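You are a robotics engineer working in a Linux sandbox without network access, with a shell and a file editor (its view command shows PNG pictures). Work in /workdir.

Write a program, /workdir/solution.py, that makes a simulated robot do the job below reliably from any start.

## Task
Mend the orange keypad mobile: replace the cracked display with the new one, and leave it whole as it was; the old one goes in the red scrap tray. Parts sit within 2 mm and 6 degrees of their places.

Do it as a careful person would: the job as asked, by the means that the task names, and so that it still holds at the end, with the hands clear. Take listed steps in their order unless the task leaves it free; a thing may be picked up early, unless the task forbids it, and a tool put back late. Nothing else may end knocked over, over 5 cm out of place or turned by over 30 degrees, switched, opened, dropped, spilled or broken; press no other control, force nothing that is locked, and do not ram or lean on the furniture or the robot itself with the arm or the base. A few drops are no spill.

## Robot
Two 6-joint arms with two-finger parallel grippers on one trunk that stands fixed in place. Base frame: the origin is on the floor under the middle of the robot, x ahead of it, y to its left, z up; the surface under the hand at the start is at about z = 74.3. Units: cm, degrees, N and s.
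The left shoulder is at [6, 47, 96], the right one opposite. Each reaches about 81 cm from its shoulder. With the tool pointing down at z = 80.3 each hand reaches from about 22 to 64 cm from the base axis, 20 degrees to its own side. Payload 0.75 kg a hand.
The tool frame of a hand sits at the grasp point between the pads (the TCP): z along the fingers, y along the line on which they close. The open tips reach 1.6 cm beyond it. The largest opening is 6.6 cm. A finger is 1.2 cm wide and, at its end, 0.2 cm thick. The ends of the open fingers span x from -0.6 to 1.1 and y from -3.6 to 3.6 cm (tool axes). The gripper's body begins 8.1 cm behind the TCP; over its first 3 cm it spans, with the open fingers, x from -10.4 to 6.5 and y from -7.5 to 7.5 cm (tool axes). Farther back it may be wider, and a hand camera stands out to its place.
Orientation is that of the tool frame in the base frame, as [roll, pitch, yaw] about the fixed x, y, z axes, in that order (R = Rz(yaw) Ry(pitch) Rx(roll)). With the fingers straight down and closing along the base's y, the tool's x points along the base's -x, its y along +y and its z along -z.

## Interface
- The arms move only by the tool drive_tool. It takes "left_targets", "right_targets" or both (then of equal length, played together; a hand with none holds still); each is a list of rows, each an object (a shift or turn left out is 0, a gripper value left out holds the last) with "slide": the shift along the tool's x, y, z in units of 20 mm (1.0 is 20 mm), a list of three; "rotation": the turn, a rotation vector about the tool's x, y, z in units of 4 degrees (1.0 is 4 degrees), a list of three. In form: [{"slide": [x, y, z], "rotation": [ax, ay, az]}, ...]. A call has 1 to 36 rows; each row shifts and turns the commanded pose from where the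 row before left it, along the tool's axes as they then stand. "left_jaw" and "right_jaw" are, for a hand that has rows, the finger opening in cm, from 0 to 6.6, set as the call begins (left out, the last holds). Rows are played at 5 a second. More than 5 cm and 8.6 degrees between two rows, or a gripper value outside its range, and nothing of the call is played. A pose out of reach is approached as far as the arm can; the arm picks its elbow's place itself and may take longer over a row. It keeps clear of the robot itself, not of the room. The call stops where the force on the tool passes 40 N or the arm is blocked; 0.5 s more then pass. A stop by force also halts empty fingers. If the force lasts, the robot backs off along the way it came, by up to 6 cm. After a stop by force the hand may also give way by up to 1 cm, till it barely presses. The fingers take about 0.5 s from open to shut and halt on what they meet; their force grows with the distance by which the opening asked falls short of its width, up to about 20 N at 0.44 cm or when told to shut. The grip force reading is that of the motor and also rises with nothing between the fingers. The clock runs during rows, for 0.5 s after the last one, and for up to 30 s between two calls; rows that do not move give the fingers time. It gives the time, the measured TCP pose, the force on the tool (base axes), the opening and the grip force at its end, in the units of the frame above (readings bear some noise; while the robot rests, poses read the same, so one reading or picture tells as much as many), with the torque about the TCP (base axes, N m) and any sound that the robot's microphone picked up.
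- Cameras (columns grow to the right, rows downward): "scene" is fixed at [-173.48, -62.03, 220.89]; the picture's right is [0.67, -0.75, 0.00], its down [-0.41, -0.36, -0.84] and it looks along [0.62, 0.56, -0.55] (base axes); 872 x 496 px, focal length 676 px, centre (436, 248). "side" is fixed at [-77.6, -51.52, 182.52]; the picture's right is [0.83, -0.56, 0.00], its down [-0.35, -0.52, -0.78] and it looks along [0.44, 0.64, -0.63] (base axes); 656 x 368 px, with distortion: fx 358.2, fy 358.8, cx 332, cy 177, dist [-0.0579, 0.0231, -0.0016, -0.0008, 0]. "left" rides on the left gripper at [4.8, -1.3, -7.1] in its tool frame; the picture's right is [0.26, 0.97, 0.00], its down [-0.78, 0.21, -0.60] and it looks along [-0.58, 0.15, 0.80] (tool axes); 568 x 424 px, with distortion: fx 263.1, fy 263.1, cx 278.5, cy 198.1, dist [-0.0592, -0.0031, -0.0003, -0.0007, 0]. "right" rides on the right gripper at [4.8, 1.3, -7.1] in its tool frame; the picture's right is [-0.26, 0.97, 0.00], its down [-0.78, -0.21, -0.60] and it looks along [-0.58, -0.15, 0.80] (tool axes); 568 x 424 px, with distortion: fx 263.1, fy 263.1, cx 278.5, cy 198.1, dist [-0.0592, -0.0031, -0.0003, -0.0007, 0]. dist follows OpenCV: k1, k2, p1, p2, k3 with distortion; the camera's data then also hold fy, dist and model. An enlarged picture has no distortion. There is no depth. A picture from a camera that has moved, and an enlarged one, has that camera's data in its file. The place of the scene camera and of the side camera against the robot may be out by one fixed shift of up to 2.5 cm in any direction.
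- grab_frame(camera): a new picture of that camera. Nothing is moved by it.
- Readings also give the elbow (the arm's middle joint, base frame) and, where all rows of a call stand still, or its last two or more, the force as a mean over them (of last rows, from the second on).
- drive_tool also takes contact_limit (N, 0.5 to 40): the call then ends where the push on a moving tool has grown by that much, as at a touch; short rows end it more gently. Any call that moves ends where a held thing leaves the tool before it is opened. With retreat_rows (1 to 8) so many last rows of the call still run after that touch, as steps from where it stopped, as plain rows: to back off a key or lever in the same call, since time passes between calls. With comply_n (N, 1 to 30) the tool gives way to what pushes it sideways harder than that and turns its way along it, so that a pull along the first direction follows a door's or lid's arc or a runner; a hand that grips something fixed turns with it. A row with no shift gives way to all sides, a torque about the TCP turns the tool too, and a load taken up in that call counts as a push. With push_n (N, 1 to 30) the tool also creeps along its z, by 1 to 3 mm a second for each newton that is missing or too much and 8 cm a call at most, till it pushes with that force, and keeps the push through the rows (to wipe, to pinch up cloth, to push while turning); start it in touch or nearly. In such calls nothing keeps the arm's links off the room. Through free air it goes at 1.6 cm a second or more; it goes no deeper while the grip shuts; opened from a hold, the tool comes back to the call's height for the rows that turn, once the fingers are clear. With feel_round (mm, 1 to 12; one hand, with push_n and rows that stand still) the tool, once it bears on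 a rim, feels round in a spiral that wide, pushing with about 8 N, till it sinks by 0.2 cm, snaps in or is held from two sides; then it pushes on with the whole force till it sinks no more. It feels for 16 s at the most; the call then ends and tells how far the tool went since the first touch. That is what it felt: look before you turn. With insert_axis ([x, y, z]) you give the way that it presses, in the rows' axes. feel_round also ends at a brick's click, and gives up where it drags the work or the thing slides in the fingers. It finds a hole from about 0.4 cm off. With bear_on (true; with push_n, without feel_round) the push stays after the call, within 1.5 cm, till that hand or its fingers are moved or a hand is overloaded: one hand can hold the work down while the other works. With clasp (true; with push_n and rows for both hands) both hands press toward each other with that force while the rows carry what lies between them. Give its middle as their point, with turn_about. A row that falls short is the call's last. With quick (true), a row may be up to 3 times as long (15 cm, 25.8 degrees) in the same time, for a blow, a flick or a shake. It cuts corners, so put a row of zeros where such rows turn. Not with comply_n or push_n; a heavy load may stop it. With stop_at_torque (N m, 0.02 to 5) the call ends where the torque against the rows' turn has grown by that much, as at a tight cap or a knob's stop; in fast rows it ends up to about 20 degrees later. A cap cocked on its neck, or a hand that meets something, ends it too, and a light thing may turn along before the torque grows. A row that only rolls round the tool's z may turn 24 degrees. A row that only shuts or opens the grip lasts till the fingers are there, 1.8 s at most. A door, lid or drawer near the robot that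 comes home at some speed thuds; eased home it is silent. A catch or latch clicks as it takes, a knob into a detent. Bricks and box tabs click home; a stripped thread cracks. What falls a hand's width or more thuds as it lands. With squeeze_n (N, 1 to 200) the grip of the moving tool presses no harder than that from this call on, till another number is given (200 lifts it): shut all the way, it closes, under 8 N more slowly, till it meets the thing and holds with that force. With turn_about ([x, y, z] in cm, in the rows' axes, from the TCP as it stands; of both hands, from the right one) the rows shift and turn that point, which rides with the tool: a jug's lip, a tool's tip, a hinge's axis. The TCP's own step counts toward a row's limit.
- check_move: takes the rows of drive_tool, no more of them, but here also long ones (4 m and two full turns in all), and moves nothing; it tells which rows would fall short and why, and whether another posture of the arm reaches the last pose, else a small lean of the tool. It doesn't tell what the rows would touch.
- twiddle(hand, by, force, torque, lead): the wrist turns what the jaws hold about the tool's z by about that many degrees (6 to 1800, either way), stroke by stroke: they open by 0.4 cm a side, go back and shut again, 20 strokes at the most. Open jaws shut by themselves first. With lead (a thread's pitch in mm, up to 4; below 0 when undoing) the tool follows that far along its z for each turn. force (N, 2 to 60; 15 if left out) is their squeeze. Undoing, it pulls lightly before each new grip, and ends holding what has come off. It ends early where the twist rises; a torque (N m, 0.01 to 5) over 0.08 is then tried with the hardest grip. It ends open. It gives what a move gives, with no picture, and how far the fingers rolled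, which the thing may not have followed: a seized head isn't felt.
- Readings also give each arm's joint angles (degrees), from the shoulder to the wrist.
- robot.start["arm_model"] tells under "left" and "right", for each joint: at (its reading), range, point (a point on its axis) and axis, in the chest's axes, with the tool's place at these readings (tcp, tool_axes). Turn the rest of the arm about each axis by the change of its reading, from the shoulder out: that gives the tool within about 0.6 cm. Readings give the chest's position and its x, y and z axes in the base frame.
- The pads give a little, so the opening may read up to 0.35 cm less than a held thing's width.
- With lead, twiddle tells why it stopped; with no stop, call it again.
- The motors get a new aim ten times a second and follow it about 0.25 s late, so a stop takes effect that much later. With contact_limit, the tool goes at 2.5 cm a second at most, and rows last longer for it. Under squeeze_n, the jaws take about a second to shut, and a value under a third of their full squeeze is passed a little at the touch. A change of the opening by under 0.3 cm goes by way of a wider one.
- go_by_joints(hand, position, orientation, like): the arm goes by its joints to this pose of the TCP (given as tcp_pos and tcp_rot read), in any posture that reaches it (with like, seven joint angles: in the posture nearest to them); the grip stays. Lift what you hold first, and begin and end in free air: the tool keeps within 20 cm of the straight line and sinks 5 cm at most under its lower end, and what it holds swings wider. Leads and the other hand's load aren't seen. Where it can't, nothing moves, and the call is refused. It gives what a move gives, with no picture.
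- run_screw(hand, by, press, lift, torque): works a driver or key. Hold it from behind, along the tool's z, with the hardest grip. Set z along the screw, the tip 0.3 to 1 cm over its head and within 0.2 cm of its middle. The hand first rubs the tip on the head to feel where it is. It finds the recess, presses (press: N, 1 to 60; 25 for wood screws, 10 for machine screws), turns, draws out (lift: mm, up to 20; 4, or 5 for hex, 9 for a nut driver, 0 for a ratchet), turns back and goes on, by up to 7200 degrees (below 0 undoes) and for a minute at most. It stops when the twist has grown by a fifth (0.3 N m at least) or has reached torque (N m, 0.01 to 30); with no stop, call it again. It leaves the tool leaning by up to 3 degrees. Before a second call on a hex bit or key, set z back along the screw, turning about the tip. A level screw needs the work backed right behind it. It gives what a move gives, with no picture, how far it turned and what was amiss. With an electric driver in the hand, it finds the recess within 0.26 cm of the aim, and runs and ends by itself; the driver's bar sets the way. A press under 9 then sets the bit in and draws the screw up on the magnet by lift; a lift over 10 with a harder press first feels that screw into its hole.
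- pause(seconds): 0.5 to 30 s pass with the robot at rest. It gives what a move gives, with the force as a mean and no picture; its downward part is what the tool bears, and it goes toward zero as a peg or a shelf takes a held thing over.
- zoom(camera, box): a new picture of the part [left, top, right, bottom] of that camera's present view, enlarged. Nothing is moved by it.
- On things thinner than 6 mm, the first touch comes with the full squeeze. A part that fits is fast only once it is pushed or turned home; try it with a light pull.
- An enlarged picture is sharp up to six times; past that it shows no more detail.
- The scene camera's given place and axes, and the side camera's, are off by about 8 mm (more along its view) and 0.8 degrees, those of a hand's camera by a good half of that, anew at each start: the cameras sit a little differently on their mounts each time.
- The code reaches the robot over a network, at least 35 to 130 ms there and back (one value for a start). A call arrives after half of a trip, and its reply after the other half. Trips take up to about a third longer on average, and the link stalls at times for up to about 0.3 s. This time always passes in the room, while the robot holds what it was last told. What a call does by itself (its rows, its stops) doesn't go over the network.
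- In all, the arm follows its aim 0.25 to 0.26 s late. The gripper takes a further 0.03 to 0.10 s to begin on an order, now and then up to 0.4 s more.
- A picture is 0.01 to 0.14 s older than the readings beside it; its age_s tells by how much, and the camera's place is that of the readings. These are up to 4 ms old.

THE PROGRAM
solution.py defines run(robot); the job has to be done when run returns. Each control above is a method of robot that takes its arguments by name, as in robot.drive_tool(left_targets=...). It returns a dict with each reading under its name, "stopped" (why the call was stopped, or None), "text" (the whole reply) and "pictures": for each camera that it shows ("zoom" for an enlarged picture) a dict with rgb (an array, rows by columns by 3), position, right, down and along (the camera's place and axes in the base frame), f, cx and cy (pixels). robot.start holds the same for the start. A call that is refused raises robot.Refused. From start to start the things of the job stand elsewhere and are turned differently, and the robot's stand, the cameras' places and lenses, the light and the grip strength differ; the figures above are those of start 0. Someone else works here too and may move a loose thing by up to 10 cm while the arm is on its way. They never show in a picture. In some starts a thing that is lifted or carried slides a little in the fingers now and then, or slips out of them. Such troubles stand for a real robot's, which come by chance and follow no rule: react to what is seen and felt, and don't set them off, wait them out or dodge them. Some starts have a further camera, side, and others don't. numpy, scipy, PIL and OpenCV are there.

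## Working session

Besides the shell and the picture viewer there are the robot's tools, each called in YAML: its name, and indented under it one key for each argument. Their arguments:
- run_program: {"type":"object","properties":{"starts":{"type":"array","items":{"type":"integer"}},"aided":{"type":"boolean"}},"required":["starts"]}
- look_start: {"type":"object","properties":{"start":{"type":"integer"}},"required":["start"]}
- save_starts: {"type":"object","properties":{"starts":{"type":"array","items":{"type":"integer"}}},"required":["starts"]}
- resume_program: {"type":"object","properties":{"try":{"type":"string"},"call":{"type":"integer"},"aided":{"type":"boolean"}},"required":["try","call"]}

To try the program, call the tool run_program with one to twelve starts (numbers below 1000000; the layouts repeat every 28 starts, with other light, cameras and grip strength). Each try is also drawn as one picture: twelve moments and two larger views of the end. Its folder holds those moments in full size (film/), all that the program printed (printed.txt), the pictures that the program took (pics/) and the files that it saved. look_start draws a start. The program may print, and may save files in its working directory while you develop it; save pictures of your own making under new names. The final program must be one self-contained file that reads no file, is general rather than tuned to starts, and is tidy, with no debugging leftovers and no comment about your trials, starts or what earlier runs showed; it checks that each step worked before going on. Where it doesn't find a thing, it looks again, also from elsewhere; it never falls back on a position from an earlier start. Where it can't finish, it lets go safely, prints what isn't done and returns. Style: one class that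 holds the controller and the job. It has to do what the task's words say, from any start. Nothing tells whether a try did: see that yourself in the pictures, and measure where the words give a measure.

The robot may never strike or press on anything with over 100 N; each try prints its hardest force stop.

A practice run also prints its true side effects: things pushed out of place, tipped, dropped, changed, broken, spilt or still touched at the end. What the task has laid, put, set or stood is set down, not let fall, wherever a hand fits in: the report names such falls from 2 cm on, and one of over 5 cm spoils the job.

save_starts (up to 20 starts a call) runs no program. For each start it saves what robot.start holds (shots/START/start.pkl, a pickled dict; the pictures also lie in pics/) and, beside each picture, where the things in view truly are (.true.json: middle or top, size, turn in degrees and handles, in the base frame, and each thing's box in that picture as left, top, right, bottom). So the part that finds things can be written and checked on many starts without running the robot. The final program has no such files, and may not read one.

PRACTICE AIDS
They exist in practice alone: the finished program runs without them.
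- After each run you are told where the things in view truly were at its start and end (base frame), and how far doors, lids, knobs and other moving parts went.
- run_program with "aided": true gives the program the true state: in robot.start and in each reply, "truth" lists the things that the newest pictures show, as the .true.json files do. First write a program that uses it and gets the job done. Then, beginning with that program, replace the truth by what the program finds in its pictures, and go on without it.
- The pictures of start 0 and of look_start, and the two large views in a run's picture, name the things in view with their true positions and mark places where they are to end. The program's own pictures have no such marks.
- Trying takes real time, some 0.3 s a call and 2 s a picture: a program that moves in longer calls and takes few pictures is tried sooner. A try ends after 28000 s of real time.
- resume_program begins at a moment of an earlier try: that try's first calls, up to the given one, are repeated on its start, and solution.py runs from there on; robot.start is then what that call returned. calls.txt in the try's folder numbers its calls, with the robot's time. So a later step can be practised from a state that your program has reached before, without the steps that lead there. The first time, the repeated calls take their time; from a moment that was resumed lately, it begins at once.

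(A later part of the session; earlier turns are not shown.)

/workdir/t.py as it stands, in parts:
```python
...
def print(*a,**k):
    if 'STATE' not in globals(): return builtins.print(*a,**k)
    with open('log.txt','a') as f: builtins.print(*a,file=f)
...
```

View /workdir/m.png

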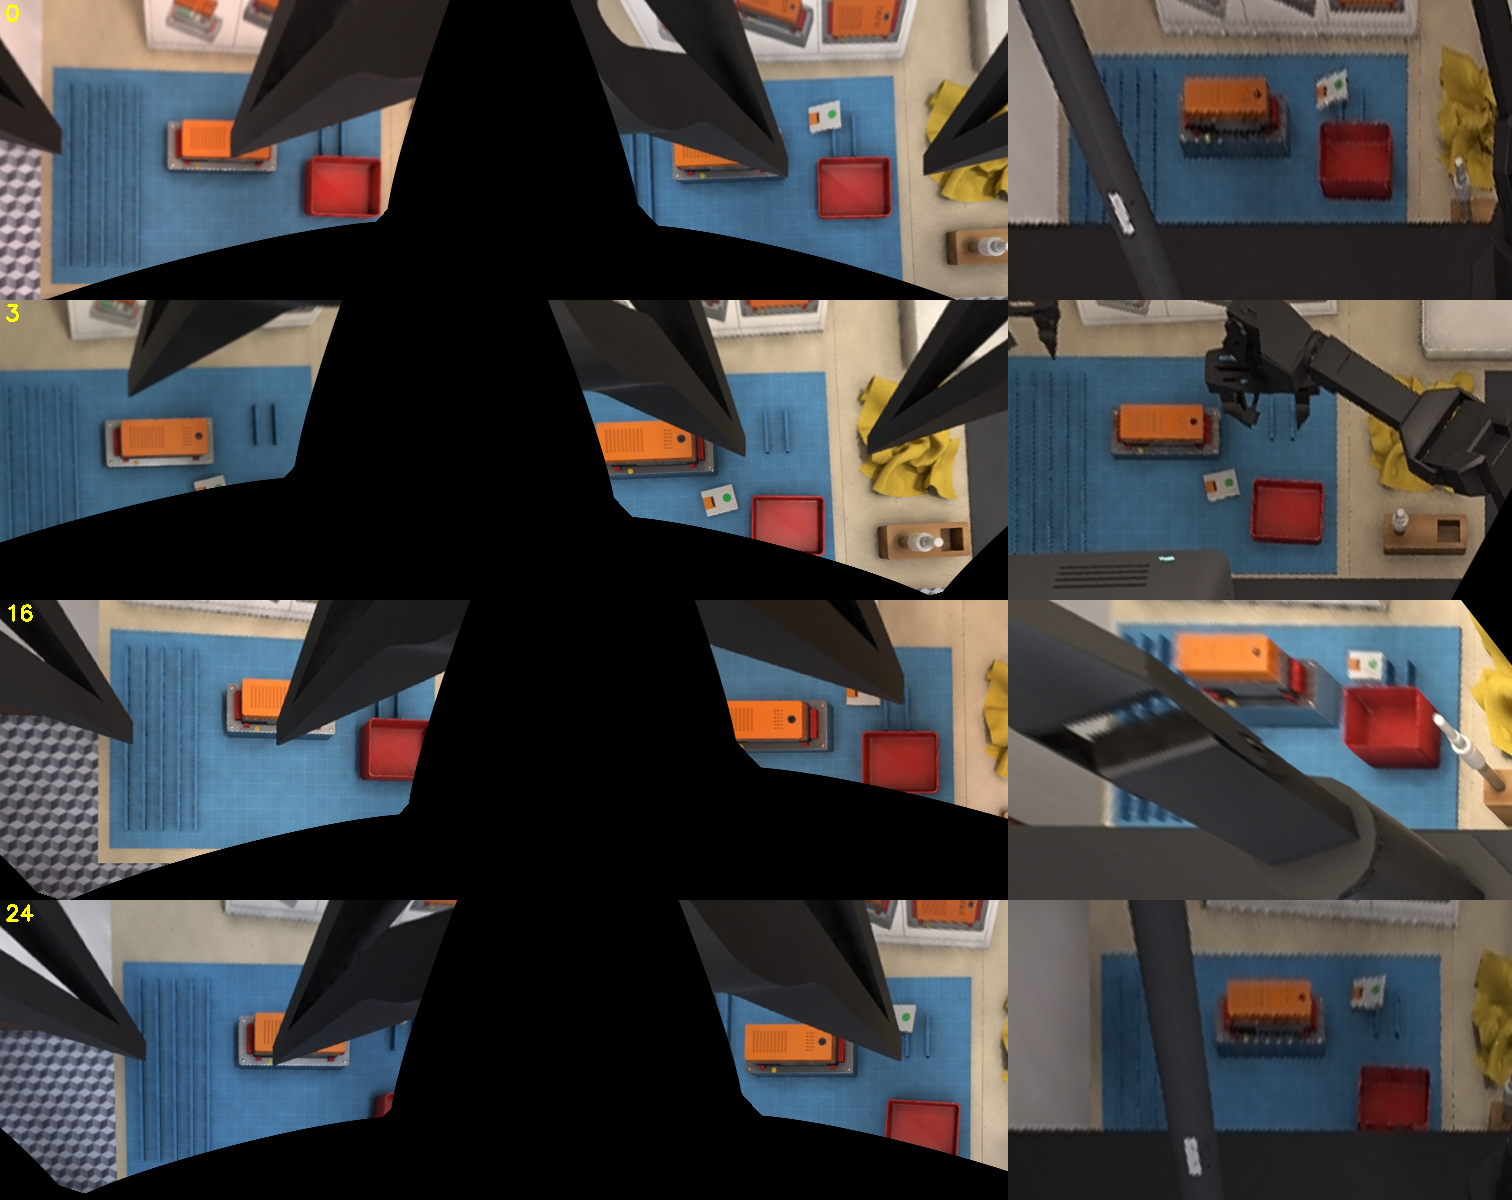

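```bash
cd /workdir && df -h . | tail -1; du -sh runs; grep -l "^j4" runs/*/*.txt | head; f=$(grep -l "^j4" runs/*/*.txt | head -1); grep -E "^(j[0-9]|first)" $f | awk '{$2=""; print}' | cut -c1-62 | python3 -c "
import sys,re
last=None
for l in sys.stdin:
    t=l.split()[0]; v=[float(x) for x in re.findall(r'-?\d+\.\d*',l)][:6]
    if t=='first': print(v); continue
    j=int(t[1])
    if t!=last: print(); print(t,end=': ')
    last=t; print('%.2f'%v[j],end=' ')
"; python3 - <<'E'
import pickle,numpy as np
for s in (0,5,16,23):
    d=pickle.load(open(f'shots/{s}/start.pkl','rb'))
    for side in ('left','right'):
        m=d['arm_model'][side]; p=np.array(m['point'])
        print(s,d['chest position'],p[1],np.linalg.norm(p[3]-p[1]).round(3),np.linalg.norm(p[5]-p[3]).round(3),np.linalg.norm(m['tcp']-p[5]).round(3))
print(list(d)); print(m['range']); print(d['pictures']['left'].keys())
E
ls runs/022_start0 runs/022_start0/pics | head -40; grep -h "heard" runs/*/log.txt runs/*/printed.txt | sed 's/.*heard/heard/' | sort | uniq -c | sort -rn | head
```

```text
/dev/vda        252G  2.2G   80G   3% /
620M	runs
runs/014_start0/printed.txt
[0.05, 0.15, -0.34, -0.13, 0.22, 0.23]

j4: 0.05 0.05 -0.52 -0.83 -0.80 -0.77 -0.73 -0.72 -0.72 -0.50 -0.52 -0.38 -0.37 -0.31 -0.05 0.17 
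j2: -0.14 -0.21 -0.53 -0.67 -1.16 -1.52 -1.46 -1.36 -1.39 -1.29 -0.98 -0.51 -0.27 0.06 0.24 0.47 0.44 0.07 
j3: -0.07 -0.35 -0.35 -0.64 -0.61 -1.02 -1.04 -0.49 -0.47 -0.47 -0.09 -0.14 0.38 -0.01 
j1: -0.15 -0.17 -0.41 -0.74 -0.82 -1.46 -1.51 -1.50 -1.51 -1.51 -1.27 -1.05 -0.60 -0.23 -0.19 -0.16 
j0: 0.03 0.03 -0.05 -0.19 -0.27 -0.28 -0.28 -0.29 -0.26 -0.24 -0.09 0.04 0.05 0.05 
j5: 0.06 0.06 -0.29 -0.36 -0.35 -0.35 -0.35 0.04 0.04 0.36 0.36 0.36 0 [0.01, -0.01, 95.99] [ 6. 47.  0.] 30.586 30.001 19.983
0 [0.01, -0.01, 95.99] [  6. -47.   0.] 30.583 30.0 19.972
5 [-0.0, 0.01, 95.97] [ 6. 47.  0.] 30.584 29.999 19.973
5 [-0.0, 0.01, 95.97] [  6. -47.   0.] 30.582 30.008 19.973
16 [0.01, 0.01, 95.99] [ 6. 47.  0.] 30.582 30.0 19.973
16 [0.01, 0.01, 95.99] [  6. -47.   0.] 30.58 30.0 19.972
23 [0.01, 0.01, 96.02] [ 6. 47.  0.] 30.589 29.993 19.972
23 [0.01, 0.01, 96.02] [  6. -47.   0.] 30.584 30.002 19.973
['stopped', 'text', 'time', 'left_tcp_pos', 'left_tcp_rot', 'left_force', 'left_moment', 'left_grip_width', 'left_grip_force', 'left_joint angles', 'left_elbow', 'right_tcp_pos', 'right_tcp_rot', 'right_force', 'right_moment', 'right_grip_width', 'right_grip_force', 'right_joint angles', 'right_elbow', 'chest position', 'chest axes', 'pictures', 'arm_model']
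[[-175.0, 175.0], [-104.0, 70.0], [0.0, 0.0], [2.0, 178.0], [-175.0, 175.0], [-105.0, 126.0], [-175.0, 175.0]]
dict_keys(['position', 'right', 'down', 'along', 'f', 'cx', 'cy', 'fy', 'dist', 'model', 'age_s', 'rgb'])
runs/022_start0:
calls.txt
cks.pkl
film
film.png
log.pkl
log.txt
pics
printed.txt
solution.py
v005.jpg
v006.jpg
v007.jpg
v008.jpg
v009.jpg
v010.jpg
v011.jpg
v012.jpg
v013.jpg
v014.jpg
v015.jpg
v016.jpg
v017.jpg
v018.jpg
v019.jpg
v020.jpg
v021.jpg
v022.jpg
v023.jpg
v024.jpg
v025.jpg
v026.jpg
v027.jpg
v028.jpg
v029.jpg
v030.jpg
v031.jpg
v032.jpg
v033.jpg
v034.jpg
     27 heard: pop']
      8 heard: snap']
      2 heard: pop, pop']
```

```bash
cd /workdir && grep -B6 -A6 "pop, pop" runs/*/log.txt runs/*/printed.txt | cut -c1-200; ls runs/022_start0/pics | head -5; cat runs/022_start0/pics/*.json | head -c 600; echo; grep -h -A3 -B3 "snap" runs/019*/log.txt runs/020*/log.txt runs/021*/log.txt | cut -c1-150 | head -60; grep -h "  !" runs/*/log.txt runs/*/printed.txt | sed 's/^  ! [0-9.]* //' | cut -c1-260 | sort | uniq -c | sort -rn | head
```

```text
runs/012_start0/printed.txt-fix left share 0.97 n 711 jump [ 0.02  0.04  0.08 -0.21 -0.9  -0.43] tip [-0.18  0.17  7.93]
runs/012_start0/printed.txt-fix left share 0.86 n 574 jump [ 0.01  0.   -0.02 -0.08 -0.1   0.05] tip [0.04 0.01 3.34]
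runs/012_start0/printed.txt- t=15.3 tip [ 0.1  -0.08  1.84] w 6.53 0.0 F [ 1.1 -1.   2.2] e [-0.1 -0.4  0.2  0.1 -0.6  0. ]
runs/012_start0/printed.txt-shut t=17.1 tip [0.07 0.01 1.78] w 5.35 20.2 F [-1.8  1.3  6. ] e [-0.  -0.3 -0.2  0.1  0.1  0.2]
runs/012_start0/printed.txt-pull t=17.9 tip [ 0.06 -0.01  1.79] w 5.35 19.9 F [ 1.6 -3.6 -1.3] e [-0.  -1.1 -0.4 -0.1  0.9  0.4]
runs/012_start0/printed.txt-pull t=18.6 tip [ 0.05 -0.02  1.78] w 5.35 20.1 F [  9.3 -10.7  -9.1] e [-0.  -1.8 -0.7 -0.1  1.8  0.6]
runs/012_start0/printed.txt:  ! 19.4 None ['heard: pop, pop']
runs/012_start0/printed.txt-pull t=19.4 tip [-0.02 -0.3   2.4 ] w 5.35 20.0 F [ 8.7 -8.6 -4.8] e [-0.1 -1.9 -0.8 -0.2  1.3 -0.4]
runs/012_start0/printed.txt-pull t=20.2 tip [ 0.01 -0.58  3.19] w 5.35 19.5 F [ 2.8 -4.2 -2.9] e [-0.3 -1.9 -0.7 -0.3  0.7 -0.4]
runs/012_start0/printed.txt- t=24.4 tip [ -0.03 -18.07  -0.92] w 5.35 20.5 F [-0.3 -0.4  2.1] e [-0.1 -0.2 -0.3  0.4 -0.1 -0.4]
runs/012_start0/printed.txt-lower t=25.6 tip [  0.1  -17.98  -1.2 ] w 5.35 20.0 F [-1.5  3.2  1.5] e [-0.1 -0.2 -1.1 -0.  -0.   0.2]
runs/012_start0/printed.txt-lower t=26.8 tip [  0.25 -17.74  -1.43] w 5.35 20.4 F [-0.7  1.4  0.8] e [ 0.  -0.1 -0.9 -0.1  0.1  0.1]
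runs/012_start0/printed.txt-lower t=27.9 tip [  0.23 -17.91  -1.7 ] w 5.35 20.2 F [-0.3 -1.8  3.3] e [-0.   0.2 -0.4  0.1  0.3 -0. ]
--
runs/015_start0/printed.txt-pull t=18.5 tip [-0.05 -0.    2.05] w 5.35 20.1 F [ 5.3 -6.8  0.1] e [-0.2 -1.2 -0.4 -0.1  0.8 -0.1]
runs/015_start0/printed.txt-pull t=19.3 tip [-0.05 -0.02  2.06] w 5.35 20.3 F [ 5.1 -5.7 -7.6] e [-0.2 -1.6 -0.5 -0.1  1.3 -0. ]
runs/015_start0/printed.txt-   truth new display [15.86  6.54 -0.57] [5.2, 4.2, 0.5] -89.0 13 [-2.  -0.3]
runs/015_start0/printed.txt-   truth front shell [0.1  0.1  1.23] [13.2, 5.4, 1.3] -90.0 0 [0.  1.3]
runs/015_start0/printed.txt-   truth grey middle frame [0.1  0.1  1.73] [13.2, 5.4, 1.4] -90.0 0 [0.3 1.8]
runs/015_start0/printed.txt-   truth orange back cover [0.1  0.1  2.53] [13.2, 5.4, 0.9] -90.0 0 [1.5 2.4]
runs/015_start0/printed.txt:  ! 20.2 None ['heard: pop, pop']
runs/015_start0/printed.txt-pull t=20.2 tip [-0.17 -0.12  2.15] w 5.35 20.0 F [ 5.8 -5.6 -3.8] e [-0.2 -2.1 -0.5 -0.2  1.1  0.1]
runs/015_start0/printed.txt-   truth new display [15.86  6.54 -0.57] [5.2, 4.2, 0.5] -89.0 13 [-2.  -0.3]
runs/015_start0/printed.txt-   truth front shell [0.1  0.1  1.23] [13.2, 5.4, 1.3] -90.0 0 [0.  1.3]
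runs/015_start0/printed.txt-   truth grey middle frame [ 0.1  -0.    1.73] [13.2, 5.4, 1.4] -90.0 0 [0.3 1.8]
runs/015_start0/printed.txt-   truth orange back cover [-0.   -0.    2.63] [13.2, 5.4, 0.9] -90.0 1 [1.5 2.5]
runs/015_start0/printed.txt-pull t=21.0 tip [-0.14 -0.25  2.6 ] w 5.35 20.0 F [ 4.1 -6.6 -3.2] e [-0.2 -2.  -0.6 -0.2  1.  -0.5]
032_zoom.json
032_zoom.png
034_left.json
034_left.png
036_zoom.json
{"position": [46.37, 1.13, 91.3], "right": [-0.9709, -0.2328, 0.0548], "down": [-0.191, 0.8927, 0.4082], "along": [-0.1439, 0.3859, -0.9113], "f": 399.1, "cx": 263.2, "cy": 324.0, "age_s": 0.032}{"position": [46.29, 0.94, 89.25], "right": [-0.9713, -0.229, 0.0651], "down": [-0.1846, 0.897, 0.4016], "along": [-0.1504, 0.3781, -0.9135], "f": 263.1, "cx": 278.5, "cy": 198.1, "fy": 263.1, "dist": [-0.0592, -0.0031, -0.0003, -0.0007, 0], "model": "radial", "age_s": 0.028}{"position": [46.58, 4.9, 89.22], "right": [-0.9714, -0.2283, 0.0664], "down": [-0.1838, 0.8984, 0.3989], "along": [-0.1508, 0.37
battery circle [0.04 0.01] above [-0.05 -0.08  0.54 -0.15  0.04  0.08] end [ 0.04  0.12  0.16  0.32 -0.16  0.07] [-5.4  4.9  4.9]
battery corner [-0.03  0.05] above [-0.02  0.16  0.82  3.19 -2.96 -0.08] end [ 0.05  0.11  0.13  0.13 -0.06  0.09] [-6.7  5.6  5.3]
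battery circle [-0.03 -0.01] above [-0.13 -0.03  0.67  0.23  0.03  0.02] end [ 0.02  0.12  0.13  0.23 -0.25  0.03] [-2.6  2.3  5. ]
  ! 109.0 None ['heard: snap']
battery corner [-0.06 -0.02] above [-0.37 -0.21  0.8  -2.74  2.89 -0.09] end [ 0.01  0.05  0.05 -0.05 -0.05  0.03] [ 3.5 -2.7  0.1]
battery circle [-0.05 -0.04] above [-0.04  0.05  0.66  0.13 -0.16  0.18] end [-0.05  0.    0.07  0.24 -0.25 -0.06] [-5.3  5.1  3.5]
fix left share 0.91 n 80 jump [ 0.02 -0.01  0.01  0.03 -0.03 -0.01] tip [-2.88  0.02  1.76]
--
   T speaker 3.3,-0.2 z2.2..3.2 y0 t1 | frame 0.0,0.0 z0.3..1.8 y0 t0
  ! 134.5 None ['heard: pop']
speaker corner [ 0.04 -0.04] above [-0.18 -0.27  0.7  -3.05  6.02  0.12] end [ 0.06  0.06 -0.01  0.36 -0.4  -0.08] [ 5.8 -5.6 -2.4]
  ! 141.9 None ['heard: snap']
speaker circle [-0.    0.08] above [-0.11  0.17  0.6   0.25  0.38  0.15] end [ 0.02  0.03 -0.02  0.17 -0.2  -0.24] [-6.2  6.7  2.5]
speaker corner [0.07 0.04] above [ 0.39 -0.39  0.79 -3.19 -5.99 -0.28] end [ 0.04  0.01 -0.04 -0.04 -0.2   0.1 ] [1.2 2.6 8.6]
speaker circle [ 0.01 -0.04] above [-0.02 -0.01  0.78  0.35  0.09 -0.21] end [-0.05 -0.07  0.    0.35 -0.2   0.12] [-3.6  3.6  1.6]
--
== straight (0, 0) above [-0.03 -0.11  0.56 -0.29 -0.    0.05]
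  cmd 0.35 [-0.01  0.01  0.05  0.12  0.1  -0.24] [-6.6  6.6  1.5]
  cmd 0.1 [ 0.    0.03  0.06 -0.18 -0.19 -0.01] [ 3.4 -3.  -1. ]
  ! 56.8 None ['heard: snap']
  cmd -0.2 [-0.03  0.02 -0.09  0.01  0.01  0.04] [-5.2  6.  11.3]
  cmd -0.8 [-0.02  0.03 -0.1   0.01  0.01  0.04] [-9.4 10.9 13.7]
   see cover share 1.00 n 471 at [-0.03  0.03  1.39  0.01  0.24  0.04] jump [-0.   -0.01 -0.01 -0.01  0.24 -0.  ]
--
== straight (0, -0.25) above [-0.01 -0.3   0.7  -0.08  0.23 -0.09]
  cmd 0.35 [-0.01 -0.34  0.34  0.02 -0.26  0.06] [ 0.  -0.3  1. ]
  cmd 0.1 [-0.09 -0.02  0.11  0.21  0.04  0.02] [-4.3  3.7  1.8]
  ! 105.9 None ['heard: snap']
  cmd -0.2 [-0.04 -0.02 -0.05  0.31 -0.25  0.26] [ 2.  -0.4  4. ]
  cmd -0.8 [-0.03  0.   -0.06  0.31 -0.45  0.17] [-5.6  9.1 13.4]
fix left share 0.52 n 76 jump [ 0.    0.01 -0.    0.    0.   -0.  ] tip [0.03 0.03 1.77]
--
== straight (0, 0) above [-0.13  0.03  0.57  0.18  0.29 -0.38]
  cmd 0.35 [ 0.07  0.05  0.44  0.07 -0.2   0.2 ] [0.2 0.3 1.5]
  cmd 0.1 [-0.03 -0.03  0.03  0.09 -0.09 -0.09] [-5.   3.3  2.5]
  ! 117.7 None ['heard: snap']
  cmd -0.2 [-0.03 -0.02 -0.05 -0.2   0.1   0.01] [-8.4  9.2  5.4]
  cmd -0.8 [-0.01  0.01 -0.07 -0.29 -0.19 -0.02] [-7.   8.  18.5]
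fix left share 0.53 n 77 jump [ 0.   -0.    0.01 -0.01 -0.   -0.01] tip [0.05 0.03 1.76]
     32 None ['stops so far: 1, the hardest at 44 N']
     27 None ['heard: pop']
      8 None ['heard: snap']
      2 None ['heard: pop, pop']
      1 stopped in row 3 (left hand): it sank and bears again, or is held from two sides; the commanded pose is now the measured one ['the left tool went since the first touch: [0.1, 0.26, -0.18]', 'stopped in row 3 (left hand): it sank and bears again, or is held fro
      1 stopped in row 3 (left hand): it sank and bears again, or is held from two sides; the commanded pose is now the measured one ['the left tool went since the first touch: [0.01, -0.11, -0.19]', 'stopped in row 3 (left hand): it sank and bears again, or is held f
      1 stopped in row 15 (left hand): the force on the tool passed its limit at 44 N (the readings are from after the stop); the commanded pose is now the measured one ['stops so far: 1, the hardest at 44 N', 'stopped in row 15 (left hand): the force on the tool pass
```

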